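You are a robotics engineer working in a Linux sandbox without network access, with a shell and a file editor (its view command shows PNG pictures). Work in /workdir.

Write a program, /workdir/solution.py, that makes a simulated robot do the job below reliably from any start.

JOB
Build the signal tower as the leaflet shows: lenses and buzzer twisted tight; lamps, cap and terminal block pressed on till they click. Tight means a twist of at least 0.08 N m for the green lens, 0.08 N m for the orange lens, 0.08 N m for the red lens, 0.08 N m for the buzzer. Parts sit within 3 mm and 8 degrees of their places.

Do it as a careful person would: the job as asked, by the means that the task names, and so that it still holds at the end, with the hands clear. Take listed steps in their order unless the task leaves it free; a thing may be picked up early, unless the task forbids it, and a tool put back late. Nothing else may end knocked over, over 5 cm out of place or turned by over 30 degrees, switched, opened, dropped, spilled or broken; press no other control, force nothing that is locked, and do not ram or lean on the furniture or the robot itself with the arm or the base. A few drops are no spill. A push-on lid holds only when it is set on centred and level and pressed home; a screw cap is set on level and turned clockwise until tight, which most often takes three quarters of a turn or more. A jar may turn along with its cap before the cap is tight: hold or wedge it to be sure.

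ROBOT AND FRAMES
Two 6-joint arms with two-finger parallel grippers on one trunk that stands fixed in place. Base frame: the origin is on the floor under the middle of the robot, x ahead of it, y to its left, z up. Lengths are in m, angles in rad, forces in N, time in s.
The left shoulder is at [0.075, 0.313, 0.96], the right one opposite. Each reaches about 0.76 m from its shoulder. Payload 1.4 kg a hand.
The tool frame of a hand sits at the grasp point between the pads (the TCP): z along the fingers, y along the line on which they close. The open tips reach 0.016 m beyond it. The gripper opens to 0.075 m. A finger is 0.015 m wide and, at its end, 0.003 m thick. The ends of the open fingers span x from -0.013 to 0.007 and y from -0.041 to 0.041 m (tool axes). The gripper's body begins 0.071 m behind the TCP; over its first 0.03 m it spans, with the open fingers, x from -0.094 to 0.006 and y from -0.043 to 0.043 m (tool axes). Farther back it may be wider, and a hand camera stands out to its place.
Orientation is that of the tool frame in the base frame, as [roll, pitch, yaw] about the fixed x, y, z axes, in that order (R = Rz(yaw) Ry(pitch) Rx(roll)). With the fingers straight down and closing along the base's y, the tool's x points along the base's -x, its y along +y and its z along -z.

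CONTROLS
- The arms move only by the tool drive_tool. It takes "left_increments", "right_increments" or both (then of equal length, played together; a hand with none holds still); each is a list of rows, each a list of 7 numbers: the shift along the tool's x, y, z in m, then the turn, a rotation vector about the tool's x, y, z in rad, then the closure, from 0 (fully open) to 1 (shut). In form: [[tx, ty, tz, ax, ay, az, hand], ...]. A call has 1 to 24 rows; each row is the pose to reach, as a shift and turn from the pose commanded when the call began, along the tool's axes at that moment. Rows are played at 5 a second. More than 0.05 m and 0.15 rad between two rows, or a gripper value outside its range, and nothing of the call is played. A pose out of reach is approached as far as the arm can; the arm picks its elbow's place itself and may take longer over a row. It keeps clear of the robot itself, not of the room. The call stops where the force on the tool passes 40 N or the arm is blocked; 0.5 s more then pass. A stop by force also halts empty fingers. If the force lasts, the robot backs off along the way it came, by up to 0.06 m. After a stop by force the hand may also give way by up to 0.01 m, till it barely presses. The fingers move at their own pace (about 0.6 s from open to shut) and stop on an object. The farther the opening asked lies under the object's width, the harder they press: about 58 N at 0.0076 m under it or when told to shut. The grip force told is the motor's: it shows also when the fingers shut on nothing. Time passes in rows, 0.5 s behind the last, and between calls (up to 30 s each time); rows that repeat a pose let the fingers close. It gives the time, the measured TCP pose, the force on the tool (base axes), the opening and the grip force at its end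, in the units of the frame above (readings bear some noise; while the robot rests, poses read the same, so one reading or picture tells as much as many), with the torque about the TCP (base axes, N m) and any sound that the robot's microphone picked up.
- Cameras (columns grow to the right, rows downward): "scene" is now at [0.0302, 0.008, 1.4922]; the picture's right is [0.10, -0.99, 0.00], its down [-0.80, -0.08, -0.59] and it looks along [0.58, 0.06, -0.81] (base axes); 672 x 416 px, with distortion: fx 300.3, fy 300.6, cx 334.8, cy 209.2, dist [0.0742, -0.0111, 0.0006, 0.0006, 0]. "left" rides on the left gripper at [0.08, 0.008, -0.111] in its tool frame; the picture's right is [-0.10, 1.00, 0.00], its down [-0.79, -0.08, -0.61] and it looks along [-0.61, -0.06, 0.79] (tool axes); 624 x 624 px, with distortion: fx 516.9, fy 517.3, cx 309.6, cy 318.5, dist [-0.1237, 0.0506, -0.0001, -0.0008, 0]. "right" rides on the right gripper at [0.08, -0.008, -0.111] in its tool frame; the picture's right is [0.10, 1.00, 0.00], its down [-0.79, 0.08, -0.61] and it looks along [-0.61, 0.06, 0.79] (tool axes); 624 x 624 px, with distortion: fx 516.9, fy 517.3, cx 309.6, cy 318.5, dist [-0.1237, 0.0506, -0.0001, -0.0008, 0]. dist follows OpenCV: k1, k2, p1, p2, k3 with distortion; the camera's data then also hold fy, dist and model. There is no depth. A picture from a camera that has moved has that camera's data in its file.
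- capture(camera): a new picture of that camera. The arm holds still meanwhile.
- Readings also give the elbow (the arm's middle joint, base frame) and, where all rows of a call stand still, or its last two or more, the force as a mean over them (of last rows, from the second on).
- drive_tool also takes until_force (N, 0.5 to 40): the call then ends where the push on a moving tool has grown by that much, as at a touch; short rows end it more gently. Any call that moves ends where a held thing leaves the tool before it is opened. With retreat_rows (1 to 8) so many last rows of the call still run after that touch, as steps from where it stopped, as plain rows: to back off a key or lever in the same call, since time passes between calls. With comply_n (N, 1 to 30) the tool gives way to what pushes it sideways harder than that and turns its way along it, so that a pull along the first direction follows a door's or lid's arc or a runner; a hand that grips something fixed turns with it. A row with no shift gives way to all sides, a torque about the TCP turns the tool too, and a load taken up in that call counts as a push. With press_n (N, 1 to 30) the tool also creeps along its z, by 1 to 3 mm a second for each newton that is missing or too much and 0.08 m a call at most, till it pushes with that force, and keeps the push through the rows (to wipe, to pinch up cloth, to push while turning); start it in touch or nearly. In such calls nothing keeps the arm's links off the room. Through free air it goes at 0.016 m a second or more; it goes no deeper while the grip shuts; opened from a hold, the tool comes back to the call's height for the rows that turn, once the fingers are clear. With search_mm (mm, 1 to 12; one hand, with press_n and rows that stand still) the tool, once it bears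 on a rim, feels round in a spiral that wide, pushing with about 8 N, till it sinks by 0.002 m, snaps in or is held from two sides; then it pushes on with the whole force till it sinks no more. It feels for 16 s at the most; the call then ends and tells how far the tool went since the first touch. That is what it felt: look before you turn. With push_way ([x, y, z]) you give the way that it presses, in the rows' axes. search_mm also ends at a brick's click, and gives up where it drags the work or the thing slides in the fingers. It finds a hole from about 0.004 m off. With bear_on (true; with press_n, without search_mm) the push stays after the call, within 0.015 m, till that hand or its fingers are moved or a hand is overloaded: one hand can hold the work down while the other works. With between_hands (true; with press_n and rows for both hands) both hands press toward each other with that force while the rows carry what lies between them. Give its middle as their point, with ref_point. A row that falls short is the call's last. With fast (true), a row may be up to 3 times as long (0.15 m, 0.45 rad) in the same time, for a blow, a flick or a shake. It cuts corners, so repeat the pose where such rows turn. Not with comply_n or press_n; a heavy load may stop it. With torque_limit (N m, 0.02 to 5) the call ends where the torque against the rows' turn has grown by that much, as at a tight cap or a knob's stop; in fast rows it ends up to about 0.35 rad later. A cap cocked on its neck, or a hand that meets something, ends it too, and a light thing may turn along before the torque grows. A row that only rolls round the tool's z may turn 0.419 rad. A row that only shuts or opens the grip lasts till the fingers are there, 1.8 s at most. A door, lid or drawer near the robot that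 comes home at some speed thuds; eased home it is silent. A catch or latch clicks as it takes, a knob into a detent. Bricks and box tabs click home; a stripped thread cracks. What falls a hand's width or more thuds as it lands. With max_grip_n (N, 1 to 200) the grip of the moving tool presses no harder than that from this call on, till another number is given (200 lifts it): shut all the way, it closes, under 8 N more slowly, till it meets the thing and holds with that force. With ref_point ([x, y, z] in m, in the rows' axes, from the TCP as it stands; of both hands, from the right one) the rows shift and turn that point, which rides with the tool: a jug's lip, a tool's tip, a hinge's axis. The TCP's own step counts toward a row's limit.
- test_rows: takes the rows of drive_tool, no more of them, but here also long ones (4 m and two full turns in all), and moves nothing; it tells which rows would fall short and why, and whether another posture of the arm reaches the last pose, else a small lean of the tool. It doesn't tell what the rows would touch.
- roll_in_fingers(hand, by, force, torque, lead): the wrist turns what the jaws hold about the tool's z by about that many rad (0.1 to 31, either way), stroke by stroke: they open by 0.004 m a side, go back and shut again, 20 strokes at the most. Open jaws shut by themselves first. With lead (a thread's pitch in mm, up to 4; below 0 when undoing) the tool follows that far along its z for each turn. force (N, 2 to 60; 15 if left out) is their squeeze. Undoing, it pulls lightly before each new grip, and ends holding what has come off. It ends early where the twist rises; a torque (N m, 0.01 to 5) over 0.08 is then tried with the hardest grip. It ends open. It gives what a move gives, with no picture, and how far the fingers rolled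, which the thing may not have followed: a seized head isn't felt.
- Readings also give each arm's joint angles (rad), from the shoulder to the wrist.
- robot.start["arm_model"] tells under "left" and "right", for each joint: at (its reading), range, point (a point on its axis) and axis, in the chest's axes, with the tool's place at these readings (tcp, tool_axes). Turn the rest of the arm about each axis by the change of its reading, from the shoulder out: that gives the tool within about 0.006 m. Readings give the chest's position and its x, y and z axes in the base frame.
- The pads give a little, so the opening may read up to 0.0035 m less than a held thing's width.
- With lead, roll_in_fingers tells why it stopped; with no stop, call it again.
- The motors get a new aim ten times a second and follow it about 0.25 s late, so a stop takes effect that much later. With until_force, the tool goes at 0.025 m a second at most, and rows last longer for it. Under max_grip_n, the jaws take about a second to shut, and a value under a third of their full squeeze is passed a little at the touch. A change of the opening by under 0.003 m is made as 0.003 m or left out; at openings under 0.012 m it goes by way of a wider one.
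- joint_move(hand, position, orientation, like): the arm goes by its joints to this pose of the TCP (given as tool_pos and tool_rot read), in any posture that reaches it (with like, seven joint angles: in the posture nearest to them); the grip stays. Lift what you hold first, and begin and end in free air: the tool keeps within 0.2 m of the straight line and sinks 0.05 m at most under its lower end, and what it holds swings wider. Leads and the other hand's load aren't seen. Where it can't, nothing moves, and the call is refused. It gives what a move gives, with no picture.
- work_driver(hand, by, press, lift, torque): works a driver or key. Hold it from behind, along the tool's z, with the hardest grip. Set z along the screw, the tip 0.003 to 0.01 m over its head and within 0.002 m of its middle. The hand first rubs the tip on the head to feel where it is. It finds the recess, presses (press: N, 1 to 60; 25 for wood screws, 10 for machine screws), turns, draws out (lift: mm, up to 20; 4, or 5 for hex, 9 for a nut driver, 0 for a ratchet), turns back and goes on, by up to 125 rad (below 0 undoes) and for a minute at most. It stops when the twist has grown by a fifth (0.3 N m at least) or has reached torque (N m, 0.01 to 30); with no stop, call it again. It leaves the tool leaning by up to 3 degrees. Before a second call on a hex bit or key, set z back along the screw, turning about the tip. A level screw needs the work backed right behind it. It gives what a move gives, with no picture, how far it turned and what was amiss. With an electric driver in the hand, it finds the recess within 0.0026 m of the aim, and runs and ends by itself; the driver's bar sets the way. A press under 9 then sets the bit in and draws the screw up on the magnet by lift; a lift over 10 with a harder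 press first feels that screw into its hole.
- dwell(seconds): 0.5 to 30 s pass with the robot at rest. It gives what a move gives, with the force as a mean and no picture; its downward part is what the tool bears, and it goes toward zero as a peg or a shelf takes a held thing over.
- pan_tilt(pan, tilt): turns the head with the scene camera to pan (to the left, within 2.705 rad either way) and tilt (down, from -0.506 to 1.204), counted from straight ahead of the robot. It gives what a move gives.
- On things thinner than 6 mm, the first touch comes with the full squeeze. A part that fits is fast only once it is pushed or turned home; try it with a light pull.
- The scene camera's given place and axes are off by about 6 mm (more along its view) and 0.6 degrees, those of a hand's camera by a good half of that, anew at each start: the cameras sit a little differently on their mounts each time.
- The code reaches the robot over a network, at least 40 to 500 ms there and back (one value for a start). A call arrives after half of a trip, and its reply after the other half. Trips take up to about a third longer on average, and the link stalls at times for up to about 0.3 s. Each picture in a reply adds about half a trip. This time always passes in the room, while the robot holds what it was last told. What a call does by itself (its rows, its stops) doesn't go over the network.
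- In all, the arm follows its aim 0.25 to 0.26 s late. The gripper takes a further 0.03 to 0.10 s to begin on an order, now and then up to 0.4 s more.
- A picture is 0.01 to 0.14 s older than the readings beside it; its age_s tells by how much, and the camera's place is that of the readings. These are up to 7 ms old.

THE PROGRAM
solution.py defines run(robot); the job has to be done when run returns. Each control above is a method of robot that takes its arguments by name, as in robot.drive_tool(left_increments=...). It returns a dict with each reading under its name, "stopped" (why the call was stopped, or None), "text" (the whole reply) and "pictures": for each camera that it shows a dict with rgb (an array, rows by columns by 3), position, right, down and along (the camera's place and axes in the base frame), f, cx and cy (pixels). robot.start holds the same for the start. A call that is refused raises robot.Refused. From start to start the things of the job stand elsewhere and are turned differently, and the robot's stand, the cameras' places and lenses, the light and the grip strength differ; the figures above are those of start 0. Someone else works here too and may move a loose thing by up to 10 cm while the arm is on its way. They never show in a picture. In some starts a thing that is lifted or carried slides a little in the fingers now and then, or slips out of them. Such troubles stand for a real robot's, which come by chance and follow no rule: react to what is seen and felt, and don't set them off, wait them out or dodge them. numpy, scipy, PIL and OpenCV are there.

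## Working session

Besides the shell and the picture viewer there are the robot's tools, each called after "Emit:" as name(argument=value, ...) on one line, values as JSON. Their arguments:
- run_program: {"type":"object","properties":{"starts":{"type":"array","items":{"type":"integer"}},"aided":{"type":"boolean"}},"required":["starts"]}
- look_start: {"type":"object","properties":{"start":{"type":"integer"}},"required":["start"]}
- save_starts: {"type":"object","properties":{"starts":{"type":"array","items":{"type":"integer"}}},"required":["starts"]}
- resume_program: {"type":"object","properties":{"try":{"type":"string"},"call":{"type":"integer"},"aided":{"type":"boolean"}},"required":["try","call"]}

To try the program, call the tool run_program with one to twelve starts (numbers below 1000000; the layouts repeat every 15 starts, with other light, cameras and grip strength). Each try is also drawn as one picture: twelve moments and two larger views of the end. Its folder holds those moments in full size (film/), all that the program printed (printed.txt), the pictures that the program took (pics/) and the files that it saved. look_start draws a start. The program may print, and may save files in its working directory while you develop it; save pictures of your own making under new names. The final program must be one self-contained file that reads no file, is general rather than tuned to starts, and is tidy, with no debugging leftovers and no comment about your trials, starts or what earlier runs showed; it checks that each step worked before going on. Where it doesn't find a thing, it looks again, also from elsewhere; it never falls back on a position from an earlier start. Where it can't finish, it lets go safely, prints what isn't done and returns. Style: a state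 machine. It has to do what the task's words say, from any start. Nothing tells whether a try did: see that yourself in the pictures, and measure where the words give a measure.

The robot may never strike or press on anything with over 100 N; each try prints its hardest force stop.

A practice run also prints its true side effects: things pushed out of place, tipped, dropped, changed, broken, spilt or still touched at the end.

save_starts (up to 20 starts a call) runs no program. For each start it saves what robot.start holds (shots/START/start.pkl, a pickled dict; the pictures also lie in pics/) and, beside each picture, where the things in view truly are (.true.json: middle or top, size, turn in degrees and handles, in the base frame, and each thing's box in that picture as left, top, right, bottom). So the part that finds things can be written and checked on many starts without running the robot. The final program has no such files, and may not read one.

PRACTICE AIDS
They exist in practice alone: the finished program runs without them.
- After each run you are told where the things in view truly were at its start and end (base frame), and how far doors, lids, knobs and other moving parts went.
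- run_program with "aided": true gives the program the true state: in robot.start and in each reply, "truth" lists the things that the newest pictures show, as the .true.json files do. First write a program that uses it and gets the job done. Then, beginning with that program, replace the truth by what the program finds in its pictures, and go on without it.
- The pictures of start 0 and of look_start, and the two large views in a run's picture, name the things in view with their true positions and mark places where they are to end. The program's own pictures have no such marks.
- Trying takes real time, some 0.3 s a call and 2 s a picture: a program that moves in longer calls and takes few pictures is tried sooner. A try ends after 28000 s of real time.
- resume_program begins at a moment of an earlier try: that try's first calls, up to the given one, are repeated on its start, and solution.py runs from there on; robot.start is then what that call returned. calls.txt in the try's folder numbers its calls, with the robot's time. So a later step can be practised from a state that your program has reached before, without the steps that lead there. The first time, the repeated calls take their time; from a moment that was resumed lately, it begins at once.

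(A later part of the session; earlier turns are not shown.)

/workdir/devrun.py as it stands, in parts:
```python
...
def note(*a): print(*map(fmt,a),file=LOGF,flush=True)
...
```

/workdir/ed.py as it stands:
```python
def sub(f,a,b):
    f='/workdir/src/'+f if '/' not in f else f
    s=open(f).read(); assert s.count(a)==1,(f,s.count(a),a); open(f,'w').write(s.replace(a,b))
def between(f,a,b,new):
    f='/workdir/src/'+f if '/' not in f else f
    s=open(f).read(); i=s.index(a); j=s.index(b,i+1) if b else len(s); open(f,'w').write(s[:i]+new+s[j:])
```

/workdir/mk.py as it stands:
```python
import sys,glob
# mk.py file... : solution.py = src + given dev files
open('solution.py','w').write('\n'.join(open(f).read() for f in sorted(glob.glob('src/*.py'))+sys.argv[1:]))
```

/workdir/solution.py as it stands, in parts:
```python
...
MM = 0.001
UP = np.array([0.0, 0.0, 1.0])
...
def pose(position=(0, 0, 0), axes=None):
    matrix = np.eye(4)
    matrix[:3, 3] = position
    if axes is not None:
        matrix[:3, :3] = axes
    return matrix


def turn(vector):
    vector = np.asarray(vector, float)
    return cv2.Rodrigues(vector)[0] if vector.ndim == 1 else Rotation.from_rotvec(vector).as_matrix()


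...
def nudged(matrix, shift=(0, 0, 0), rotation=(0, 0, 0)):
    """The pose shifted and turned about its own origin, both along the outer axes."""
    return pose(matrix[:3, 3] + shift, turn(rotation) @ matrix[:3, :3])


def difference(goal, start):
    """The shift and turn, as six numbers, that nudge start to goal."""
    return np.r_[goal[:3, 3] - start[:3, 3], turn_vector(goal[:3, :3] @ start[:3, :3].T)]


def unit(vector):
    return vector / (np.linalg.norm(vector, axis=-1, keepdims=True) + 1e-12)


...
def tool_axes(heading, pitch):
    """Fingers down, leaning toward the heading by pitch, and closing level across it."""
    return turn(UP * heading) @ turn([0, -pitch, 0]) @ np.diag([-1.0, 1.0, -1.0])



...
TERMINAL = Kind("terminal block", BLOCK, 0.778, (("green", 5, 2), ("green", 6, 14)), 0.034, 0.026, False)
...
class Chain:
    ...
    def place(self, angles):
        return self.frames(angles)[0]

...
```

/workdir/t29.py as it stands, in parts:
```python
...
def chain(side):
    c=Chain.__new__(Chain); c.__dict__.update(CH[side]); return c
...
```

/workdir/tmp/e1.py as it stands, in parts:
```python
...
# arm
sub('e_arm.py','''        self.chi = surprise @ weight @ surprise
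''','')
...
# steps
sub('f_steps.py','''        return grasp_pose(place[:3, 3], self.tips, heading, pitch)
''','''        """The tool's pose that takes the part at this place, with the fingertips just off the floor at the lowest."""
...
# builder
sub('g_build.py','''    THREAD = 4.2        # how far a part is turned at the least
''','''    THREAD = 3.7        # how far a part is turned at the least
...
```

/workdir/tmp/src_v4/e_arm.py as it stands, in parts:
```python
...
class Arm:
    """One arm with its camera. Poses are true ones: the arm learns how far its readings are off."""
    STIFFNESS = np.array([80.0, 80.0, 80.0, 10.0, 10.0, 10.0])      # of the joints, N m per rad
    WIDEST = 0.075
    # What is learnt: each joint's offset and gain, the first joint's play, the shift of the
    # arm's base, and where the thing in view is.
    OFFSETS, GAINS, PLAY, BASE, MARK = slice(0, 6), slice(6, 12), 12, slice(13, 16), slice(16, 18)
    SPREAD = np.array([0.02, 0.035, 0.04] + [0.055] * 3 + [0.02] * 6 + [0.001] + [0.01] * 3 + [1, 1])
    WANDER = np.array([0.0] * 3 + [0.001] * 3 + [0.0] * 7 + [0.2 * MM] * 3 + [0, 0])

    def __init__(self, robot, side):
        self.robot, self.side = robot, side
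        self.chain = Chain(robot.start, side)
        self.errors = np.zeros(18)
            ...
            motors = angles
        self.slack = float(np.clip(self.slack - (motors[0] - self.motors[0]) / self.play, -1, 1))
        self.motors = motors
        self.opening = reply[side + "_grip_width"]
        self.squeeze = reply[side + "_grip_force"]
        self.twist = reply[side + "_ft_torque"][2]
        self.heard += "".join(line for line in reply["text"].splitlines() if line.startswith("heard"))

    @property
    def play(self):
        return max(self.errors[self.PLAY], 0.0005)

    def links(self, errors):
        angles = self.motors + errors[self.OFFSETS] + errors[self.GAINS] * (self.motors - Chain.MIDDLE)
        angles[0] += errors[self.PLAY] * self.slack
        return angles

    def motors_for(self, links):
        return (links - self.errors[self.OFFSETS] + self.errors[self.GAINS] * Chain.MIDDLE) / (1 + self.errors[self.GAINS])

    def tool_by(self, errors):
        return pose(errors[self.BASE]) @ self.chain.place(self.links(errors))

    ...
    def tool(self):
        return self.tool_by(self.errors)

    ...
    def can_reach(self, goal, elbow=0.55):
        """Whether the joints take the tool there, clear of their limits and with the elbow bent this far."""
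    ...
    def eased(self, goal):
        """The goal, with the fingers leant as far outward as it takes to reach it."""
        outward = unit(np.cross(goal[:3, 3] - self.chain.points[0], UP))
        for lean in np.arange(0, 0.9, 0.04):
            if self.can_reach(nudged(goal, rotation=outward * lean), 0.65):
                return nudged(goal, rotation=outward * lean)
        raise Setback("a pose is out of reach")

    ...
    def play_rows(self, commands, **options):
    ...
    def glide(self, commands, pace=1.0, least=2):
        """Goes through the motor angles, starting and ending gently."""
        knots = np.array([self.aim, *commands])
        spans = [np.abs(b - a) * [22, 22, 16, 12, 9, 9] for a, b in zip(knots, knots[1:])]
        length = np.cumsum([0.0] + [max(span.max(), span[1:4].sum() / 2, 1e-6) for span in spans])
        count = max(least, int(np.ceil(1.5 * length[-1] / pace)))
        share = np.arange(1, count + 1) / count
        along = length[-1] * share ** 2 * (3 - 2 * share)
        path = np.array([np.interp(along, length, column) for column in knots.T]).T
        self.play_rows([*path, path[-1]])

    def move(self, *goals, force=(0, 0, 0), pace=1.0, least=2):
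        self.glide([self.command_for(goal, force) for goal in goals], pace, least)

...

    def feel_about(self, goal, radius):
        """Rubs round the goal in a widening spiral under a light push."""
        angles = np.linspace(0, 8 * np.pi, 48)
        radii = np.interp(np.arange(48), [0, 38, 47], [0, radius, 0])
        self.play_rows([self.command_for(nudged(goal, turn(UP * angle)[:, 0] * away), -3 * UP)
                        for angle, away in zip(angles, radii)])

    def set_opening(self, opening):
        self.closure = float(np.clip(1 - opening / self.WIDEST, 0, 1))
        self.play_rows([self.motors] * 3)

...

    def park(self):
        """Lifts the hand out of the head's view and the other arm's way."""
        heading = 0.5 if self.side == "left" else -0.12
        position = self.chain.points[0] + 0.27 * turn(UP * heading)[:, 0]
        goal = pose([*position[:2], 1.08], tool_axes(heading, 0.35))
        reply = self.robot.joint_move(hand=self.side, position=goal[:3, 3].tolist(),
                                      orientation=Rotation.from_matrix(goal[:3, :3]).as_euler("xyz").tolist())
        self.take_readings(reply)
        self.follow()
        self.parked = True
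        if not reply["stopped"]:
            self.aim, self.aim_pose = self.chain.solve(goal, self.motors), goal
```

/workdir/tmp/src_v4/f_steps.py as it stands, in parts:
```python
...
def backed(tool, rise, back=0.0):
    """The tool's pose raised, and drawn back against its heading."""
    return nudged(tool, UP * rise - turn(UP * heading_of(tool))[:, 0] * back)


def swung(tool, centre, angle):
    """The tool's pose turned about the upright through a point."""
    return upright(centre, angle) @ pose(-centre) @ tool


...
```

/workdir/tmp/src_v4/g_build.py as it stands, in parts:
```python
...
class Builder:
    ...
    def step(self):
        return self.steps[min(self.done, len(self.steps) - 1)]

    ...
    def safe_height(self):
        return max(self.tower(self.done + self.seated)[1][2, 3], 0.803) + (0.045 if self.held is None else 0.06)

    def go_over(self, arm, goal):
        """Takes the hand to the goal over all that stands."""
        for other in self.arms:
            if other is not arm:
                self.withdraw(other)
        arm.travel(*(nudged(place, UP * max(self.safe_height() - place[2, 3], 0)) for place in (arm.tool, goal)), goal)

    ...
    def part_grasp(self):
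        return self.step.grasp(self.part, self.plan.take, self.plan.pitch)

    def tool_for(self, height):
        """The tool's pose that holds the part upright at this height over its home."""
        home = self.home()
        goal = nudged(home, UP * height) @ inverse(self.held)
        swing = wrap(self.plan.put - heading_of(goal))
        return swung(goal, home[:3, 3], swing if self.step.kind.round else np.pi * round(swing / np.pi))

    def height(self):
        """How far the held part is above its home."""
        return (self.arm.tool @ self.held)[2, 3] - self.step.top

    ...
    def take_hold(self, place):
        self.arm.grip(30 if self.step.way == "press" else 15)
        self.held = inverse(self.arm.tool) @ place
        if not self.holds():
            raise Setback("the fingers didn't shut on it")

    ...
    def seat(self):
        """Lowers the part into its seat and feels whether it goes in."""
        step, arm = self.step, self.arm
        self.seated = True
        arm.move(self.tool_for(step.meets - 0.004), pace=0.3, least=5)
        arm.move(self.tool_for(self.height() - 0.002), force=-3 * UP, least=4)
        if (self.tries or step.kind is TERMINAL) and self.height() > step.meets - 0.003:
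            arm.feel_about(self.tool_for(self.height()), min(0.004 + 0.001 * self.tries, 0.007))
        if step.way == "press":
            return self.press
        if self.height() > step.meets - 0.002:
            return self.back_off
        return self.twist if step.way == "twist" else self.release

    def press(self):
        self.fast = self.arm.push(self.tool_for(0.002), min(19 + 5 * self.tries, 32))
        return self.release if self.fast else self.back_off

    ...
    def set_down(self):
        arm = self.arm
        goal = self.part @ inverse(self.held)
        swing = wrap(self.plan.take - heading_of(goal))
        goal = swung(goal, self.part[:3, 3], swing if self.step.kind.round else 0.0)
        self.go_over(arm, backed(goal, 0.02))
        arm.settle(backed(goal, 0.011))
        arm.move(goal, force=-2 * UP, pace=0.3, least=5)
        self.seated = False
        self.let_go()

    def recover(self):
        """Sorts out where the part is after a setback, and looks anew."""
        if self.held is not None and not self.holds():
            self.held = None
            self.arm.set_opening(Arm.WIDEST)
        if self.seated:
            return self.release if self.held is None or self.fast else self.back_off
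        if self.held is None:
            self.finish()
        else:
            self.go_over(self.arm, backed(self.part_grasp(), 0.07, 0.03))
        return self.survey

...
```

```bash
cd /workdir; cat > tmp/e60.py <<'EOF'
from ed import *
between('e_arm.py','    def feel_about(','    def set_opening(','''    def slide(self, goal, floor):
        """Slides toward the goal under a light push, till it is there, held up or sunk to the floor."""
        start, self.trim = pose(self.tool[:3, 3], goal[:3, :3]), np.zeros(3)
        way = unit((goal - start)[:3, 3] * [1, 1, 0])
        for lead in np.arange(0.002, 0.025, 0.002):
            if (goal - self.tool)[:3, 3] @ way < 0.6 * MM:
                return True
            if self.tool[2, 3] < floor or lead - (self.tool - start)[:3, 3] @ way > 0.014:
                break
            self.move(nudged(start, way * lead), force=-3 * UP, least=3)
        return False

''')
sub('e_arm.py','''        count = max(least, int(np.ceil(1.5 * length[-1] / pace)))
        share = np.arange(1, count + 1) / count
        along = length[-1] * share ** 2 * (3 - 2 * share)
        path = np.array([np.interp(along, length, column) for column in knots.T]).T
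        self.play_rows([*path, path[-1]])
''','''        for count in itertools.count(max(least, int(np.ceil(1.5 * length[-1] / pace)))):
            share = np.linspace(0, 1, count + 1)
            along = length[-1] * share ** 2 * (3 - 2 * share)
            path = np.array([np.interp(along, length, column) for column in knots.T]).T
            places = [self.chain.place(angles) for angles in path]
            rows = np.array([difference(b, a) for a, b in zip(places, places[1:])])
            if (np.linalg.norm(rows.reshape(-1, 2, 3), axis=2) < self.ROW).all():
                break
        self.play_rows([*path[1:], path[-1]])
''')
sub('e_arm.py','''    WIDEST = 0.075
''','''    WIDEST = 0.075
    ROW = (0.048, 0.145)      # the longest shift and turn of one row
''')
sub('e_arm.py','''    def park(self):
        """Lifts the hand out of the head's view and the other arm's way."""
        heading = 0.5 if self.side == "left" else -0.12
        position = self.chain.points[0] + 0.27 * turn(UP * heading)[:, 0]
        goal = pose([*position[:2], 1.08], tool_axes(heading, 0.35))
''','''    def aside(self, height):
        """A pose out of the head's view of the tower, and out of the other arm's way."""
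        heading = 0.5 if self.side == "left" else -0.12
        position = self.chain.points[0] + 0.27 * turn(UP * heading)[:, 0]
        return pose([*position[:2], height], tool_axes(heading, 0.35))

    def park(self):
        goal = self.aside(1.08)
''')
sub('g_build.py','''        if (self.tries or step.kind is TERMINAL) and self.height() > step.meets - 0.003:
            arm.feel_about(self.tool_for(self.height()), min(0.004 + 0.001 * self.tries, 0.007))
        if step.way == "press":
''','''        if self.height() > step.meets - 0.003 and not self.feel_for_seat():
            return self.back_off
        if step.way == "press":
''')
sub('g_build.py','''    def press(self):
''','''    def feel_for_seat(self):
        """Slides the part to the middle, and if need be to either side; tells whether it may be in."""
        arm, middle = self.arm, self.tool_for(self.height())
        floor = middle[2, 3] - 1.3 * MM
        if np.linalg.norm((middle - arm.tool)[:2, 3]) > 1.2 * MM:
            arm.slide(middle, floor)
        if self.step.kind.round and self.tries < 2:
            return True
        way = turn(UP * (self.plan.put + (0, 0, np.pi / 2, 0.5, -0.5)[self.tries % 5]))[:, 0]
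        slid = [arm.slide(nudged(middle, way * reach), floor) for reach in (-0.005, 0.005)]
        return not all(slid) or arm.tool[2, 3] < floor

    def press(self):
''')
sub('g_build.py','self.arm.grip(30 if self.step.way == "press" else 15)','self.arm.grip(self.step.grip)')
sub('f_steps.py','''    @property
    def release(self):''','''    @property
    def grip(self):
        """How hard the fingers hold it."""
        return 55 if self.kind is TERMINAL else 30 if self.way == "press" else 15

    @property
    def release(self):''')
sub('g_build.py','''        goal = swung(goal, self.part[:3, 3], swing if self.step.kind.round else 0.0)
''','''        goal = swung(goal, self.part[:3, 3], swing if self.step.kind.round else 0.0)
        if not arm.can_reach(goal, 0.35):
            goal = arm.eased(goal)
''')
sub('g_build.py','self.go_over(self.arm, backed(self.part_grasp(), 0.07, 0.03))','self.go_over(self.arm, self.arm.aside(self.safe_height()))')
EOF
PYTHONPATH=. python3 tmp/e60.py
cat > exp5.py <<'EOF'

_slide=Arm.slide
def slide(self,goal,floor):
    c=CNT['call']; r=_slide(self,goal,floor); h=turn(UP*B.plan.put); d=difference(self.tool@B.held,B.tool_for(0)@B.held)
    note('    slide',r,CNT['call']-c,h.T@d[:3]); return r
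Arm.slide=slide
EOF
cat exp5.py >> devrun.py
cat > exp5.py <<'EOF'

def PREP(b):
    b.steps=b.steps[:1]
EOF
python3 mk.py devrun.py exp5.py; python3 -c "import ast;ast.parse(open('solution.py').read())"
```

```text
(no output)
```

Emit:
run_program(starts=[30,41,0,11,4,45,56,36])

```text
start 30: the program ran to its end; ended at 256 s after 107 calls; force stops 0; side effects: none; picture: runs/021_start30/film.png
truly, at the start (base frame, m): tower foot middle [0.528, 0.088, 0.765], turned 159.0 degrees; joint ring middle [0.44, -0.107, 0.769], turned -76.0 degrees; joint ring middle [0.483, -0.278, 0.769], turned -76.0 degrees; joint ring middle [0.517, -0.088, 0.769], turned -76.0 degrees; joint ring middle [0.561, -0.258, 0.769], turned -76.0 degrees; green lamp middle [0.474, 0.488, 0.774], turned -84.0 degrees; green lens middle [0.657, 0.33, 0.781], turned -84.0 degrees; orange lamp middle [0.492, 0.313, 0.774], turned -84.0 degrees; orange lens middle [0.563, 0.409, 0.781], turned -84.0 degrees; red lamp middle [0.483, 0.4, 0.774], turned -84.0 degrees; red lens middle [0.638, 0.505, 0.781], turned -84.0 degrees; buzzer middle [0.6, -0.067, 0.776], turned -76.0 degrees; tower cap middle [0.643, -0.238, 0.767], turned -76.0 degrees; terminal block middle [0.461, -0.192, 0.765], turned -76.0 degrees; tower parts board middle [0.563, 0.409, 0.75], turned -84.0 degrees; tower fittings board middle [0.539, -0.173, 0.753], turned -76.0 degrees
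truly, at the end (base frame, m): tower foot middle [0.528, 0.088, 0.765], turned 159.0 degrees; joint ring middle [0.44, -0.107, 0.769], turned -76.0 degrees; joint ring middle [0.483, -0.278, 0.769], turned -76.0 degrees; joint ring middle [0.517, -0.088, 0.769], turned -76.0 degrees; joint ring middle [0.561, -0.258, 0.769], turned -76.0 degrees; green lamp middle [0.474, 0.488, 0.774], turned -84.0 degrees; green lens middle [0.657, 0.33, 0.781], turned -84.0 degrees; orange lamp middle [0.492, 0.313, 0.774], turned -84.0 degrees; orange lens middle [0.563, 0.409, 0.781], turned -84.0 degrees; red lamp middle [0.483, 0.4, 0.774], turned -84.0 degrees; red lens middle [0.638, 0.505, 0.781], turned -84.0 degrees; buzzer middle [0.6, -0.067, 0.776], turned -76.0 degrees; tower cap middle [0.643, -0.238, 0.767], turned -76.0 degrees; terminal block middle [0.461, -0.192, 0.765], turned -76.0 degrees; tower fittings board middle [0.539, -0.173, 0.753], turned -76.0 degrees; tower parts board middle [0.563, 0.409, 0.75], turned -84.0 degrees
terminal block: it isn't where it was
terminal block: it isn't where it was
terminal block: it isn't where it was
terminal block: it isn't where it was
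terminal block: it isn't where it was
terminal block: it isn't where it was
terminal block: it isn't where it was
terminal block: it isn't where it was
Not done: terminal block

start 41: the program ran to its end; ended at 326 s after 109 calls; force stops 0; side effects: none; picture: runs/021_start41/film.png
truly, at the start (base frame, m): tower foot middle [0.57, 0.077, 0.765], turned -40.0 degrees; joint ring middle [0.375, -0.14, 0.769], turned -85.0 degrees; joint ring middle [0.392, -0.315, 0.769], turned -85.0 degrees; joint ring middle [0.455, -0.132, 0.769], turned -85.0 degrees; joint ring middle [0.471, -0.308, 0.769], turned -85.0 degrees; green lamp middle [0.457, 0.472, 0.774], turned -86.0 degrees; green lens middle [0.634, 0.309, 0.781], turned -86.0 degrees; orange lamp middle [0.47, 0.297, 0.774], turned -86.0 degrees; orange lens middle [0.543, 0.391, 0.781], turned -86.0 degrees; red lamp middle [0.463, 0.385, 0.774], turned -86.0 degrees; red lens middle [0.621, 0.485, 0.781], turned -86.0 degrees; buzzer middle [0.539, -0.125, 0.776], turned -85.0 degrees; tower cap middle [0.556, -0.3, 0.767], turned -85.0 degrees; terminal block middle [0.383, -0.227, 0.765], turned -85.0 degrees; tower fittings board middle [0.463, -0.22, 0.753], turned -85.0 degrees; tower parts board middle [0.543, 0.391, 0.75], turned -86.0 degrees
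truly, at the end (base frame, m): tower foot middle [0.57, 0.077, 0.765], turned -40.0 degrees; joint ring middle [0.375, -0.14, 0.769], turned -85.0 degrees; joint ring middle [0.392, -0.315, 0.769], turned -85.0 degrees; joint ring middle [0.455, -0.132, 0.769], turned -85.0 degrees; joint ring middle [0.471, -0.308, 0.769], turned -85.0 degrees; green lamp middle [0.457, 0.472, 0.774], turned -86.0 degrees; green lens middle [0.634, 0.309, 0.781], turned -86.0 degrees; orange lamp middle [0.47, 0.297, 0.774], turned -86.0 degrees; orange lens middle [0.543, 0.391, 0.781], turned -86.0 degrees; red lamp middle [0.463, 0.385, 0.774], turned -86.0 degrees; red lens middle [0.621, 0.485, 0.781], turned -86.0 degrees; buzzer middle [0.539, -0.125, 0.776], turned -85.0 degrees; tower cap middle [0.556, -0.3, 0.767], turned -85.0 degrees; terminal block middle [0.383, -0.227, 0.765], turned -85.0 degrees; tower fittings board middle [0.463, -0.22, 0.753], turned -85.0 degrees; tower parts board middle [0.543, 0.391, 0.75], turned -86.0 degrees
terminal block: it isn't where it was
terminal block: it isn't where it was
terminal block: it isn't where it was
terminal block: it isn't where it was
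terminal block: it isn't where it was
terminal block: it isn't where it was
terminal block: it isn't where it was
terminal block: it isn't where it was
Not done: terminal block

start 0: the program ran to its end; ended at 246 s after 94 calls; force stops 0; side effects: none; picture: runs/021_start0/film.png
truly, at the start (base frame, m): tower foot middle [0.528, 0.088, 0.765], turned 159.0 degrees; joint ring middle [0.44, -0.107, 0.769], turned -76.0 degrees; joint ring middle [0.483, -0.278, 0.769], turned -76.0 degrees; joint ring middle [0.517, -0.088, 0.769], turned -76.0 degrees; joint ring middle [0.561, -0.258, 0.769], turned -76.0 degrees; green lamp middle [0.474, 0.488, 0.774], turned -84.0 degrees; green lens middle [0.657, 0.33, 0.781], turned -84.0 degrees; orange lamp middle [0.492, 0.313, 0.774], turned -84.0 degrees; orange lens middle [0.563, 0.409, 0.781], turned -84.0 degrees; red lamp middle [0.483, 0.4, 0.774], turned -84.0 degrees; red lens middle [0.638, 0.505, 0.781], turned -84.0 degrees; buzzer middle [0.6, -0.067, 0.776], turned -76.0 degrees; tower cap middle [0.643, -0.238, 0.767], turned -76.0 degrees; terminal block middle [0.461, -0.192, 0.765], turned -76.0 degrees; tower fittings board middle [0.539, -0.173, 0.753], turned -76.0 degrees; tower parts board middle [0.563, 0.409, 0.75], turned -84.0 degrees
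truly, at the end (base frame, m): tower foot middle [0.528, 0.088, 0.765], turned 159.0 degrees; joint ring middle [0.44, -0.107, 0.769], turned -76.0 degrees; joint ring middle [0.483, -0.278, 0.769], turned -76.0 degrees; joint ring middle [0.517, -0.088, 0.769], turned -76.0 degrees; joint ring middle [0.561, -0.258, 0.769], turned -76.0 degrees; green lamp middle [0.474, 0.488, 0.774], turned -84.0 degrees; green lens middle [0.657, 0.33, 0.781], turned -84.0 degrees; orange lamp middle [0.492, 0.313, 0.774], turned -84.0 degrees; orange lens middle [0.563, 0.409, 0.781], turned -84.0 degrees; red lamp middle [0.483, 0.4, 0.774], turned -84.0 degrees; red lens middle [0.638, 0.505, 0.781], turned -84.0 degrees; buzzer middle [0.6, -0.067, 0.776], turned -76.0 degrees; tower cap middle [0.643, -0.238, 0.767], turned -76.0 degrees; terminal block middle [0.461, -0.192, 0.765], turned -76.0 degrees; tower fittings board middle [0.539, -0.173, 0.753], turned -76.0 degrees; tower parts board middle [0.563, 0.409, 0.75], turned -84.0 degrees
terminal block: it isn't where it was
terminal block: it isn't where it was
terminal block: it isn't where it was
terminal block: it isn't where it was
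terminal block: it isn't where it was
terminal block: it isn't where it was
terminal block: it isn't where it was
terminal block: it isn't where it was
Not done: terminal block

start 11: the program ran to its end; ended at 322 s after 104 calls; force stops 0; side effects: none; picture: runs/021_start11/film.png
truly, at the start (base frame, m): tower foot middle [0.57, 0.077, 0.765], turned -40.0 degrees; joint ring middle [0.375, -0.14, 0.769], turned -85.0 degrees; joint ring middle [0.391, -0.315, 0.769], turned -85.0 degrees; joint ring middle [0.455, -0.133, 0.769], turned -85.0 degrees; joint ring middle [0.471, -0.308, 0.769], turned -85.0 degrees; green lamp middle [0.457, 0.472, 0.774], turned -86.0 degrees; green lens middle [0.634, 0.309, 0.781], turned -86.0 degrees; orange lamp middle [0.47, 0.297, 0.774], turned -86.0 degrees; orange lens middle [0.543, 0.39, 0.781], turned -86.0 degrees; red lamp middle [0.463, 0.385, 0.774], turned -86.0 degrees; red lens middle [0.621, 0.484, 0.781], turned -86.0 degrees; buzzer middle [0.539, -0.125, 0.776], turned -85.0 degrees; tower cap middle [0.555, -0.3, 0.767], turned -85.0 degrees; terminal block middle [0.383, -0.228, 0.765], turned -85.0 degrees; tower fittings board middle [0.463, -0.22, 0.753], turned -85.0 degrees; tower parts board middle [0.543, 0.39, 0.75], turned -86.0 degrees
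truly, at the end (base frame, m): tower foot middle [0.57, 0.077, 0.765], turned -40.0 degrees; joint ring middle [0.375, -0.14, 0.769], turned -85.0 degrees; joint ring middle [0.391, -0.315, 0.769], turned -85.0 degrees; joint ring middle [0.455, -0.133, 0.769], turned -85.0 degrees; joint ring middle [0.471, -0.308, 0.769], turned -85.0 degrees; green lamp middle [0.457, 0.472, 0.774], turned -86.0 degrees; green lens middle [0.634, 0.309, 0.781], turned -86.0 degrees; orange lamp middle [0.47, 0.297, 0.774], turned -86.0 degrees; orange lens middle [0.543, 0.39, 0.781], turned -86.0 degrees; red lamp middle [0.463, 0.385, 0.774], turned -86.0 degrees; red lens middle [0.621, 0.484, 0.781], turned -86.0 degrees; buzzer middle [0.539, -0.125, 0.776], turned -85.0 degrees; tower cap middle [0.555, -0.3, 0.767], turned -85.0 degrees; terminal block middle [0.383, -0.228, 0.765], turned -85.0 degrees; tower fittings board middle [0.463, -0.22, 0.753], turned -85.0 degrees; tower parts board middle [0.543, 0.39, 0.75], turned -86.0 degrees
terminal block: it isn't where it was
terminal block: it isn't where it was
terminal block: it isn't where it was
terminal block: it isn't where it was
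terminal block: it isn't where it was
terminal block: it isn't where it was
terminal block: it isn't where it was
terminal block: it isn't where it was
Not done: terminal block

start 4: the program ran to its end; ended at 275 s after 103 calls; force stops 0; side effects: none; picture: runs/021_start4/film.png
truly, at the start (base frame, m): tower foot middle [0.422, 0.141, 0.765], turned 67.0 degrees; joint ring middle [0.407, -0.098, 0.769], turned -107.0 degrees; joint ring middle [0.356, -0.266, 0.769], turned -107.0 degrees; joint ring middle [0.483, -0.121, 0.769], turned -107.0 degrees; joint ring middle [0.433, -0.289, 0.769], turned -107.0 degrees; green lamp middle [0.397, 0.518, 0.774], turned -97.0 degrees; green lens middle [0.54, 0.324, 0.781], turned -97.0 degrees; orange lamp middle [0.376, 0.343, 0.774], turned -97.0 degrees; orange lens middle [0.466, 0.421, 0.781], turned -97.0 degrees; red lamp middle [0.387, 0.431, 0.774], turned -97.0 degrees; red lens middle [0.561, 0.498, 0.781], turned -97.0 degrees; buzzer middle [0.565, -0.145, 0.776], turned -107.0 degrees; tower cap middle [0.514, -0.314, 0.767], turned -107.0 degrees; terminal block middle [0.382, -0.182, 0.765], turned -107.0 degrees; tower fittings board middle [0.458, -0.205, 0.753], turned -107.0 degrees; tower parts board middle [0.466, 0.421, 0.75], turned -97.0 degrees
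truly, at the end (base frame, m): tower foot middle [0.422, 0.141, 0.765], turned 67.0 degrees; joint ring middle [0.407, -0.098, 0.769], turned -107.0 degrees; joint ring middle [0.356, -0.266, 0.769], turned -107.0 degrees; joint ring middle [0.483, -0.121, 0.769], turned -107.0 degrees; joint ring middle [0.433, -0.289, 0.769], turned -107.0 degrees; green lamp middle [0.397, 0.518, 0.774], turned -97.0 degrees; green lens middle [0.546, 0.331, 0.781], turned -99.0 degrees; orange lamp middle [0.376, 0.343, 0.774], turned -97.0 degrees; orange lens middle [0.466, 0.421, 0.781], turned -97.0 degrees; red lamp middle [0.387, 0.431, 0.774], turned -97.0 degrees; red lens middle [0.561, 0.498, 0.781], turned -97.0 degrees; buzzer middle [0.565, -0.145, 0.776], turned -107.0 degrees; tower cap middle [0.514, -0.314, 0.767], turned -107.0 degrees; terminal block middle [0.382, -0.182, 0.765], turned -107.0 degrees; tower fittings board middle [0.458, -0.205, 0.753], turned -107.0 degrees; tower parts board middle [0.466, 0.421, 0.75], turned -97.0 degrees
terminal block: it isn't where it was
terminal block: it isn't where it was
terminal block: it isn't where it was
terminal block: it isn't where it was
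terminal block: it isn't where it was
terminal block: it isn't where it was
terminal block: it isn't where it was
terminal block: it isn't where it was
Not done: terminal block

start 45: the program ran to its end; ended at 276 s after 101 calls; force stops 0; side effects: none; picture: runs/021_start45/film.png
truly, at the start (base frame, m): tower foot middle [0.528, 0.088, 0.765], turned 159.0 degrees; joint ring middle [0.44, -0.107, 0.769], turned -76.0 degrees; joint ring middle [0.483, -0.278, 0.769], turned -76.0 degrees; joint ring middle [0.517, -0.088, 0.769], turned -76.0 degrees; joint ring middle [0.561, -0.258, 0.769], turned -76.0 degrees; green lamp middle [0.474, 0.488, 0.774], turned -84.0 degrees; green lens middle [0.657, 0.33, 0.781], turned -84.0 degrees; orange lamp middle [0.492, 0.313, 0.774], turned -84.0 degrees; orange lens middle [0.563, 0.409, 0.781], turned -84.0 degrees; red lamp middle [0.483, 0.4, 0.774], turned -84.0 degrees; red lens middle [0.638, 0.505, 0.781], turned -84.0 degrees; buzzer middle [0.6, -0.067, 0.776], turned -76.0 degrees; tower cap middle [0.643, -0.238, 0.767], turned -76.0 degrees; terminal block middle [0.461, -0.192, 0.765], turned -76.0 degrees; tower fittings board middle [0.539, -0.173, 0.753], turned -76.0 degrees; tower parts board middle [0.563, 0.409, 0.75], turned -84.0 degrees
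truly, at the end (base frame, m): tower foot middle [0.608, 0.105, 0.765], turned 161.0 degrees; joint ring middle [0.44, -0.107, 0.769], turned -76.0 degrees; joint ring middle [0.483, -0.278, 0.769], turned -76.0 degrees; joint ring middle [0.517, -0.088, 0.769], turned -76.0 degrees; joint ring middle [0.561, -0.258, 0.769], turned -76.0 degrees; green lamp middle [0.474, 0.488, 0.774], turned -84.0 degrees; green lens middle [0.658, 0.331, 0.781], turned -84.0 degrees; orange lamp middle [0.492, 0.313, 0.774], turned -84.0 degrees; orange lens middle [0.563, 0.409, 0.781], turned -84.0 degrees; red lamp middle [0.483, 0.4, 0.774], turned -84.0 degrees; red lens middle [0.638, 0.505, 0.781], turned -84.0 degrees; buzzer middle [0.6, -0.067, 0.776], turned -76.0 degrees; tower cap middle [0.643, -0.238, 0.767], turned -76.0 degrees; terminal block middle [0.461, -0.192, 0.765], turned -76.0 degrees; tower parts board middle [0.563, 0.409, 0.75], turned -84.0 degrees; tower fittings board middle [0.539, -0.173, 0.753], turned -76.0 degrees
terminal block: the tower isn't where it was
terminal block: it isn't where it was
terminal block: it isn't where it was
terminal block: it isn't where it was
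terminal block: it isn't where it was
terminal block: it isn't where it was
terminal block: it isn't where it was
terminal block: it isn't where it was
Not done: terminal block

start 56: the program ran to its end; ended at 316 s after 108 calls; force stops 0; side effects: none; picture: runs/021_start56/film.png
truly, at the start (base frame, m): tower foot middle [0.57, 0.077, 0.765], turned -40.0 degrees; joint ring middle [0.375, -0.14, 0.769], turned -85.0 degrees; joint ring middle [0.391, -0.315, 0.769], turned -85.0 degrees; joint ring middle [0.455, -0.133, 0.769], turned -85.0 degrees; joint ring middle [0.471, -0.308, 0.769], turned -85.0 degrees; green lamp middle [0.457, 0.472, 0.774], turned -86.0 degrees; green lens middle [0.634, 0.309, 0.781], turned -86.0 degrees; orange lamp middle [0.47, 0.297, 0.774], turned -86.0 degrees; orange lens middle [0.543, 0.39, 0.781], turned -86.0 degrees; red lamp middle [0.463, 0.385, 0.774], turned -86.0 degrees; red lens middle [0.621, 0.484, 0.781], turned -86.0 degrees; buzzer middle [0.539, -0.125, 0.776], turned -85.0 degrees; tower cap middle [0.555, -0.3, 0.767], turned -85.0 degrees; terminal block middle [0.383, -0.228, 0.765], turned -85.0 degrees; tower fittings board middle [0.463, -0.22, 0.753], turned -85.0 degrees; tower parts board middle [0.543, 0.39, 0.75], turned -86.0 degrees
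truly, at the end (base frame, m): tower foot middle [0.57, 0.077, 0.765], turned -40.0 degrees; joint ring middle [0.375, -0.14, 0.769], turned -85.0 degrees; joint ring middle [0.391, -0.315, 0.769], turned -85.0 degrees; joint ring middle [0.455, -0.133, 0.769], turned -85.0 degrees; joint ring middle [0.471, -0.308, 0.769], turned -85.0 degrees; green lamp middle [0.457, 0.472, 0.774], turned -86.0 degrees; green lens middle [0.627, 0.319, 0.781], turned -80.0 degrees; orange lamp middle [0.47, 0.297, 0.774], turned -86.0 degrees; orange lens middle [0.543, 0.39, 0.781], turned -86.0 degrees; red lamp middle [0.463, 0.385, 0.774], turned -86.0 degrees; red lens middle [0.621, 0.484, 0.781], turned -86.0 degrees; buzzer middle [0.539, -0.125, 0.776], turned -85.0 degrees; tower cap middle [0.555, -0.3, 0.767], turned -85.0 degrees; terminal block middle [0.383, -0.228, 0.765], turned -85.0 degrees; tower fittings board middle [0.463, -0.22, 0.753], turned -85.0 degrees; tower parts board middle [0.543, 0.39, 0.75], turned -86.0 degrees
terminal block: it isn't where it was
terminal block: it isn't where it was
terminal block: it isn't where it was
terminal block: it isn't where it was
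terminal block: it isn't where it was
terminal block: it isn't where it was
terminal block: it isn't where it was
terminal block: it isn't where it was
Not done: terminal block

start 36: the program ran to its end; ended at 292 s after 107 calls; force stops 0; side effects: none; picture: runs/021_start36/film.png
truly, at the start (base frame, m): tower foot middle [0.521, 0.022, 0.765], turned 3.0 degrees; joint ring middle [0.415, -0.26, 0.769], turned -76.0 degrees; joint ring middle [0.459, -0.431, 0.769], turned -76.0 degrees; joint ring middle [0.493, -0.24, 0.769], turned -76.0 degrees; joint ring middle [0.537, -0.411, 0.769], turned -76.0 degrees; green lamp middle [0.453, 0.415, 0.774], turned -102.0 degrees; green lens middle [0.576, 0.207, 0.781], turned -102.0 degrees; orange lamp middle [0.415, 0.243, 0.774], turned -102.0 degrees; orange lens middle [0.512, 0.311, 0.781], turned -102.0 degrees; red lamp middle [0.434, 0.329, 0.774], turned -102.0 degrees; red lens middle [0.614, 0.379, 0.781], turned -102.0 degrees; buzzer middle [0.575, -0.219, 0.776], turned -76.0 degrees; tower cap middle [0.619, -0.39, 0.767], turned -76.0 degrees; terminal block middle [0.437, -0.345, 0.765], turned -76.0 degrees; tower parts board middle [0.512, 0.311, 0.75], turned -102.0 degrees; tower fittings board middle [0.515, -0.325, 0.753], turned -76.0 degrees
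truly, at the end (base frame, m): tower foot middle [0.521, 0.022, 0.765], turned 3.0 degrees; joint ring middle [0.415, -0.26, 0.769], turned -76.0 degrees; joint ring middle [0.459, -0.431, 0.769], turned -76.0 degrees; joint ring middle [0.493, -0.24, 0.769], turned -76.0 degrees; joint ring middle [0.537, -0.411, 0.769], turned -76.0 degrees; green lamp middle [0.453, 0.415, 0.774], turned -102.0 degrees; green lens middle [0.57, 0.198, 0.781], turned -104.0 degrees; orange lamp middle [0.415, 0.243, 0.774], turned -102.0 degrees; orange lens middle [0.512, 0.311, 0.781], turned -102.0 degrees; red lamp middle [0.434, 0.329, 0.774], turned -102.0 degrees; red lens middle [0.614, 0.379, 0.781], turned -102.0 degrees; buzzer middle [0.575, -0.219, 0.776], turned -76.0 degrees; tower cap middle [0.619, -0.39, 0.767], turned -76.0 degrees; terminal block middle [0.437, -0.345, 0.765], turned -76.0 degrees; tower fittings board middle [0.515, -0.325, 0.753], turned -76.0 degrees; tower parts board middle [0.512, 0.311, 0.75], turned -102.0 degrees
terminal block: it isn't where it was
terminal block: it isn't where it was
terminal block: it isn't where it was
terminal block: it isn't where it was
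terminal block: it isn't where it was
terminal block: it isn't where it was
terminal block: it isn't where it was
terminal block: it isn't where it was
Not done: terminal block
```

```bash
cd /workdir; cat > exp5.py <<'EOF'

def PREP(b):
    choose=b.choose
    b.choose=lambda: b.finish if b.done>=1 else choose()
EOF
python3 mk.py devrun.py exp5.py; python3 -c "import ast;ast.parse(open('solution.py').read())"
```

```text
(no output)
```

Emit:
run_program(starts=[30,41,0,11,4,56])

```text
start 30: the program ran to its end; ended at 164 s after 76 calls; force stops 0; side effects: none; picture: runs/022_start30/film.png
truly, at the start (base frame, m): tower foot middle [0.528, 0.088, 0.765], turned 159.0 degrees; joint ring middle [0.44, -0.107, 0.769], turned -76.0 degrees; joint ring middle [0.483, -0.278, 0.769], turned -76.0 degrees; joint ring middle [0.517, -0.088, 0.769], turned -76.0 degrees; joint ring middle [0.561, -0.258, 0.769], turned -76.0 degrees; green lamp middle [0.474, 0.488, 0.774], turned -84.0 degrees; green lens middle [0.657, 0.33, 0.781], turned -84.0 degrees; orange lamp middle [0.492, 0.313, 0.774], turned -84.0 degrees; orange lens middle [0.563, 0.409, 0.781], turned -84.0 degrees; red lamp middle [0.483, 0.4, 0.774], turned -84.0 degrees; red lens middle [0.638, 0.505, 0.781], turned -84.0 degrees; buzzer middle [0.6, -0.067, 0.776], turned -76.0 degrees; tower cap middle [0.643, -0.238, 0.767], turned -76.0 degrees; terminal block middle [0.461, -0.192, 0.765], turned -76.0 degrees; tower parts board middle [0.563, 0.409, 0.75], turned -84.0 degrees; tower fittings board middle [0.539, -0.173, 0.753], turned -76.0 degrees
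truly, at the end (base frame, m): tower foot middle [0.528, 0.088, 0.765], turned 159.0 degrees; joint ring middle [0.44, -0.107, 0.769], turned -76.0 degrees; joint ring middle [0.483, -0.278, 0.769], turned -76.0 degrees; joint ring middle [0.517, -0.088, 0.769], turned -76.0 degrees; joint ring middle [0.561, -0.258, 0.769], turned -76.0 degrees; green lamp middle [0.474, 0.488, 0.774], turned -84.0 degrees; green lens middle [0.657, 0.33, 0.781], turned -84.0 degrees; orange lamp middle [0.492, 0.313, 0.774], turned -84.0 degrees; orange lens middle [0.563, 0.409, 0.781], turned -84.0 degrees; red lamp middle [0.483, 0.4, 0.774], turned -84.0 degrees; red lens middle [0.638, 0.505, 0.781], turned -84.0 degrees; buzzer middle [0.6, -0.067, 0.776], turned -76.0 degrees; tower cap middle [0.643, -0.238, 0.767], turned -76.0 degrees; terminal block middle [0.492, 0.138, 0.768], turned -20.0 degrees; tower fittings board middle [0.539, -0.173, 0.753], turned -76.0 degrees; tower parts board middle [0.563, 0.409, 0.75], turned -84.0 degrees
Not done: joint ring, green lamp, green lens, joint ring, orange lamp, orange lens, joint ring, red lamp, red lens, joint ring, buzzer, cap

start 41: the program ran to its end; ended at 150 s after 67 calls; force stops 0; side effects: none; picture: runs/022_start41/film.png
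truly, at the start (base frame, m): tower foot middle [0.57, 0.077, 0.765], turned -40.0 degrees; joint ring middle [0.375, -0.14, 0.769], turned -85.0 degrees; joint ring middle [0.392, -0.315, 0.769], turned -85.0 degrees; joint ring middle [0.455, -0.132, 0.769], turned -85.0 degrees; joint ring middle [0.471, -0.308, 0.769], turned -85.0 degrees; green lamp middle [0.457, 0.472, 0.774], turned -86.0 degrees; green lens middle [0.634, 0.309, 0.781], turned -86.0 degrees; orange lamp middle [0.47, 0.297, 0.774], turned -86.0 degrees; orange lens middle [0.543, 0.391, 0.781], turned -86.0 degrees; red lamp middle [0.463, 0.385, 0.774], turned -86.0 degrees; red lens middle [0.621, 0.485, 0.781], turned -86.0 degrees; buzzer middle [0.539, -0.125, 0.776], turned -85.0 degrees; tower cap middle [0.556, -0.3, 0.767], turned -85.0 degrees; terminal block middle [0.383, -0.227, 0.765], turned -85.0 degrees; tower fittings board middle [0.463, -0.22, 0.753], turned -85.0 degrees; tower parts board middle [0.543, 0.391, 0.75], turned -86.0 degrees
truly, at the end (base frame, m): tower foot middle [0.57, 0.077, 0.765], turned -40.0 degrees; joint ring middle [0.375, -0.14, 0.769], turned -85.0 degrees; joint ring middle [0.392, -0.315, 0.769], turned -85.0 degrees; joint ring middle [0.455, -0.132, 0.769], turned -85.0 degrees; joint ring middle [0.471, -0.308, 0.769], turned -85.0 degrees; green lamp middle [0.457, 0.472, 0.774], turned -86.0 degrees; green lens middle [0.634, 0.309, 0.781], turned -86.0 degrees; orange lamp middle [0.47, 0.297, 0.774], turned -86.0 degrees; orange lens middle [0.543, 0.391, 0.781], turned -86.0 degrees; red lamp middle [0.463, 0.385, 0.774], turned -86.0 degrees; red lens middle [0.621, 0.485, 0.781], turned -86.0 degrees; buzzer middle [0.539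, -0.125, 0.776], turned -85.0 degrees; tower cap middle [0.556, -0.3, 0.767], turned -85.0 degrees; terminal block middle [0.588, 0.018, 0.768], turned -39.0 degrees; tower fittings board middle [0.463, -0.22, 0.753], turned -85.0 degrees; tower parts board middle [0.543, 0.391, 0.75], turned -86.0 degrees
Not done: joint ring, green lamp, green lens, joint ring, orange lamp, orange lens, joint ring, red lamp, red lens, joint ring, buzzer, cap

start 0: the program ran to its end; ended at 172 s after 81 calls; force stops 0; side effects: none; picture: runs/022_start0/film.png
truly, at the start (base frame, m): tower foot middle [0.528, 0.088, 0.765], turned 159.0 degrees; joint ring middle [0.44, -0.107, 0.769], turned -76.0 degrees; joint ring middle [0.483, -0.278, 0.769], turned -76.0 degrees; joint ring middle [0.517, -0.088, 0.769], turned -76.0 degrees; joint ring middle [0.561, -0.258, 0.769], turned -76.0 degrees; green lamp middle [0.474, 0.488, 0.774], turned -84.0 degrees; green lens middle [0.657, 0.33, 0.781], turned -84.0 degrees; orange lamp middle [0.492, 0.313, 0.774], turned -84.0 degrees; orange lens middle [0.563, 0.409, 0.781], turned -84.0 degrees; red lamp middle [0.483, 0.4, 0.774], turned -84.0 degrees; red lens middle [0.638, 0.505, 0.781], turned -84.0 degrees; buzzer middle [0.6, -0.067, 0.776], turned -76.0 degrees; tower cap middle [0.643, -0.238, 0.767], turned -76.0 degrees; terminal block middle [0.461, -0.192, 0.765], turned -76.0 degrees; tower fittings board middle [0.539, -0.173, 0.753], turned -76.0 degrees; tower parts board middle [0.563, 0.409, 0.75], turned -84.0 degrees
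truly, at the end (base frame, m): tower foot middle [0.528, 0.088, 0.765], turned 160.0 degrees; joint ring middle [0.44, -0.107, 0.769], turned -76.0 degrees; joint ring middle [0.483, -0.278, 0.769], turned -76.0 degrees; joint ring middle [0.517, -0.088, 0.769], turned -76.0 degrees; joint ring middle [0.561, -0.258, 0.769], turned -76.0 degrees; green lamp middle [0.474, 0.488, 0.774], turned -84.0 degrees; green lens middle [0.657, 0.33, 0.781], turned -84.0 degrees; orange lamp middle [0.492, 0.313, 0.774], turned -84.0 degrees; orange lens middle [0.563, 0.409, 0.781], turned -84.0 degrees; red lamp middle [0.483, 0.4, 0.774], turned -84.0 degrees; red lens middle [0.638, 0.505, 0.781], turned -84.0 degrees; buzzer middle [0.6, -0.067, 0.776], turned -76.0 degrees; tower cap middle [0.643, -0.238, 0.767], turned -76.0 degrees; terminal block middle [0.492, 0.138, 0.768], turned -20.0 degrees; tower fittings board middle [0.539, -0.173, 0.753], turned -76.0 degrees; tower parts board middle [0.563, 0.409, 0.75], turned -84.0 degrees
Not done: joint ring, green lamp, green lens, joint ring, orange lamp, orange lens, joint ring, red lamp, red lens, joint ring, buzzer, cap

start 11: the program ran to its end; ended at 168 s after 70 calls; force stops 0; side effects: none; picture: runs/022_start11/film.png
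truly, at the start (base frame, m): tower foot middle [0.57, 0.077, 0.765], turned -40.0 degrees; joint ring middle [0.375, -0.14, 0.769], turned -85.0 degrees; joint ring middle [0.391, -0.315, 0.769], turned -85.0 degrees; joint ring middle [0.455, -0.133, 0.769], turned -85.0 degrees; joint ring middle [0.471, -0.308, 0.769], turned -85.0 degrees; green lamp middle [0.457, 0.472, 0.774], turned -86.0 degrees; green lens middle [0.634, 0.309, 0.781], turned -86.0 degrees; orange lamp middle [0.47, 0.297, 0.774], turned -86.0 degrees; orange lens middle [0.543, 0.39, 0.781], turned -86.0 degrees; red lamp middle [0.463, 0.385, 0.774], turned -86.0 degrees; red lens middle [0.621, 0.484, 0.781], turned -86.0 degrees; buzzer middle [0.539, -0.125, 0.776], turned -85.0 degrees; tower cap middle [0.555, -0.3, 0.767], turned -85.0 degrees; terminal block middle [0.383, -0.228, 0.765], turned -85.0 degrees; tower fittings board middle [0.463, -0.22, 0.753], turned -85.0 degrees; tower parts board middle [0.543, 0.39, 0.75], turned -86.0 degrees
truly, at the end (base frame, m): tower foot middle [0.57, 0.077, 0.765], turned -40.0 degrees; joint ring middle [0.375, -0.14, 0.769], turned -85.0 degrees; joint ring middle [0.391, -0.315, 0.769], turned -85.0 degrees; joint ring middle [0.455, -0.133, 0.769], turned -85.0 degrees; joint ring middle [0.471, -0.308, 0.769], turned -85.0 degrees; green lamp middle [0.457, 0.472, 0.774], turned -86.0 degrees; green lens middle [0.634, 0.309, 0.781], turned -86.0 degrees; orange lamp middle [0.47, 0.297, 0.774], turned -86.0 degrees; orange lens middle [0.543, 0.39, 0.781], turned -86.0 degrees; red lamp middle [0.463, 0.385, 0.774], turned -86.0 degrees; red lens middle [0.621, 0.484, 0.781], turned -86.0 degrees; buzzer middle [0.539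, -0.125, 0.776], turned -85.0 degrees; tower cap middle [0.555, -0.3, 0.767], turned -85.0 degrees; terminal block middle [0.588, 0.018, 0.768], turned -39.0 degrees; tower fittings board middle [0.463, -0.22, 0.753], turned -85.0 degrees; tower parts board middle [0.543, 0.39, 0.75], turned -86.0 degrees
Not done: joint ring, green lamp, green lens, joint ring, orange lamp, orange lens, joint ring, red lamp, red lens, joint ring, buzzer, cap

start 4: the program ran to its end; ended at 157 s after 68 calls; force stops 0; side effects: none; picture: runs/022_start4/film.png
truly, at the start (base frame, m): tower foot middle [0.422, 0.141, 0.765], turned 67.0 degrees; joint ring middle [0.407, -0.098, 0.769], turned -107.0 degrees; joint ring middle [0.356, -0.266, 0.769], turned -107.0 degrees; joint ring middle [0.483, -0.121, 0.769], turned -107.0 degrees; joint ring middle [0.433, -0.289, 0.769], turned -107.0 degrees; green lamp middle [0.397, 0.518, 0.774], turned -97.0 degrees; green lens middle [0.54, 0.324, 0.781], turned -97.0 degrees; orange lamp middle [0.376, 0.343, 0.774], turned -97.0 degrees; orange lens middle [0.466, 0.421, 0.781], turned -97.0 degrees; red lamp middle [0.387, 0.431, 0.774], turned -97.0 degrees; red lens middle [0.561, 0.498, 0.781], turned -97.0 degrees; buzzer middle [0.565, -0.145, 0.776], turned -107.0 degrees; tower cap middle [0.514, -0.314, 0.767], turned -107.0 degrees; terminal block middle [0.382, -0.182, 0.765], turned -107.0 degrees; tower fittings board middle [0.458, -0.205, 0.753], turned -107.0 degrees; tower parts board middle [0.466, 0.421, 0.75], turned -97.0 degrees
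truly, at the end (base frame, m): tower foot middle [0.422, 0.141, 0.765], turned 67.0 degrees; joint ring middle [0.407, -0.098, 0.769], turned -107.0 degrees; joint ring middle [0.356, -0.266, 0.769], turned -107.0 degrees; joint ring middle [0.483, -0.121, 0.769], turned -107.0 degrees; joint ring middle [0.433, -0.289, 0.769], turned -107.0 degrees; green lamp middle [0.397, 0.518, 0.774], turned -97.0 degrees; green lens middle [0.54, 0.324, 0.781], turned -97.0 degrees; orange lamp middle [0.376, 0.343, 0.774], turned -97.0 degrees; orange lens middle [0.466, 0.421, 0.781], turned -97.0 degrees; red lamp middle [0.387, 0.431, 0.774], turned -97.0 degrees; red lens middle [0.561, 0.498, 0.781], turned -97.0 degrees; buzzer middle [0.565, -0.145, 0.776], turned -107.0 degrees; tower cap middle [0.514, -0.314, 0.767], turned -107.0 degrees; terminal block middle [0.474, 0.176, 0.768], turned -114.0 degrees; tower parts board middle [0.466, 0.421, 0.75], turned -97.0 degrees; tower fittings board middle [0.458, -0.205, 0.753], turned -107.0 degrees
Not done: joint ring, green lamp, green lens, joint ring, orange lamp, orange lens, joint ring, red lamp, red lens, joint ring, buzzer, cap

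start 56: the program ran to its end; ended at 154 s after 65 calls; force stops 0; side effects: none; picture: runs/022_start56/film.png
truly, at the start (base frame, m): tower foot middle [0.57, 0.077, 0.765], turned -40.0 degrees; joint ring middle [0.375, -0.14, 0.769], turned -85.0 degrees; joint ring middle [0.391, -0.315, 0.769], turned -85.0 degrees; joint ring middle [0.455, -0.133, 0.769], turned -85.0 degrees; joint ring middle [0.471, -0.308, 0.769], turned -85.0 degrees; green lamp middle [0.457, 0.472, 0.774], turned -86.0 degrees; green lens middle [0.634, 0.309, 0.781], turned -86.0 degrees; orange lamp middle [0.47, 0.297, 0.774], turned -86.0 degrees; orange lens middle [0.543, 0.39, 0.781], turned -86.0 degrees; red lamp middle [0.463, 0.385, 0.774], turned -86.0 degrees; red lens middle [0.621, 0.484, 0.781], turned -86.0 degrees; buzzer middle [0.539, -0.125, 0.776], turned -85.0 degrees; tower cap middle [0.555, -0.3, 0.767], turned -85.0 degrees; terminal block middle [0.383, -0.228, 0.765], turned -85.0 degrees; tower fittings board middle [0.463, -0.22, 0.753], turned -85.0 degrees; tower parts board middle [0.543, 0.39, 0.75], turned -86.0 degrees
truly, at the end (base frame, m): tower foot middle [0.57, 0.077, 0.765], turned -40.0 degrees; joint ring middle [0.375, -0.14, 0.769], turned -85.0 degrees; joint ring middle [0.391, -0.315, 0.769], turned -85.0 degrees; joint ring middle [0.455, -0.133, 0.769], turned -85.0 degrees; joint ring middle [0.471, -0.308, 0.769], turned -85.0 degrees; green lamp middle [0.457, 0.472, 0.774], turned -86.0 degrees; green lens middle [0.634, 0.309, 0.781], turned -86.0 degrees; orange lamp middle [0.47, 0.297, 0.774], turned -86.0 degrees; orange lens middle [0.543, 0.39, 0.781], turned -86.0 degrees; red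 lamp middle [0.463, 0.385, 0.774], turned -86.0 degrees; red lens middle [0.621, 0.484, 0.781], turned -86.0 degrees; buzzer middle [0.539, -0.125, 0.776], turned -85.0 degrees; tower cap middle [0.555, -0.3, 0.767], turned -85.0 degrees; terminal block middle [0.588, 0.018, 0.768], turned -40.0 degrees; tower fittings board middle [0.463, -0.22, 0.753], turned -85.0 degrees; tower parts board middle [0.543, 0.39, 0.75], turned -86.0 degrees
Not done: joint ring, green lamp, green lens, joint ring, orange lamp, orange lens, joint ring, red lamp, red lens, joint ring, buzzer, cap
```

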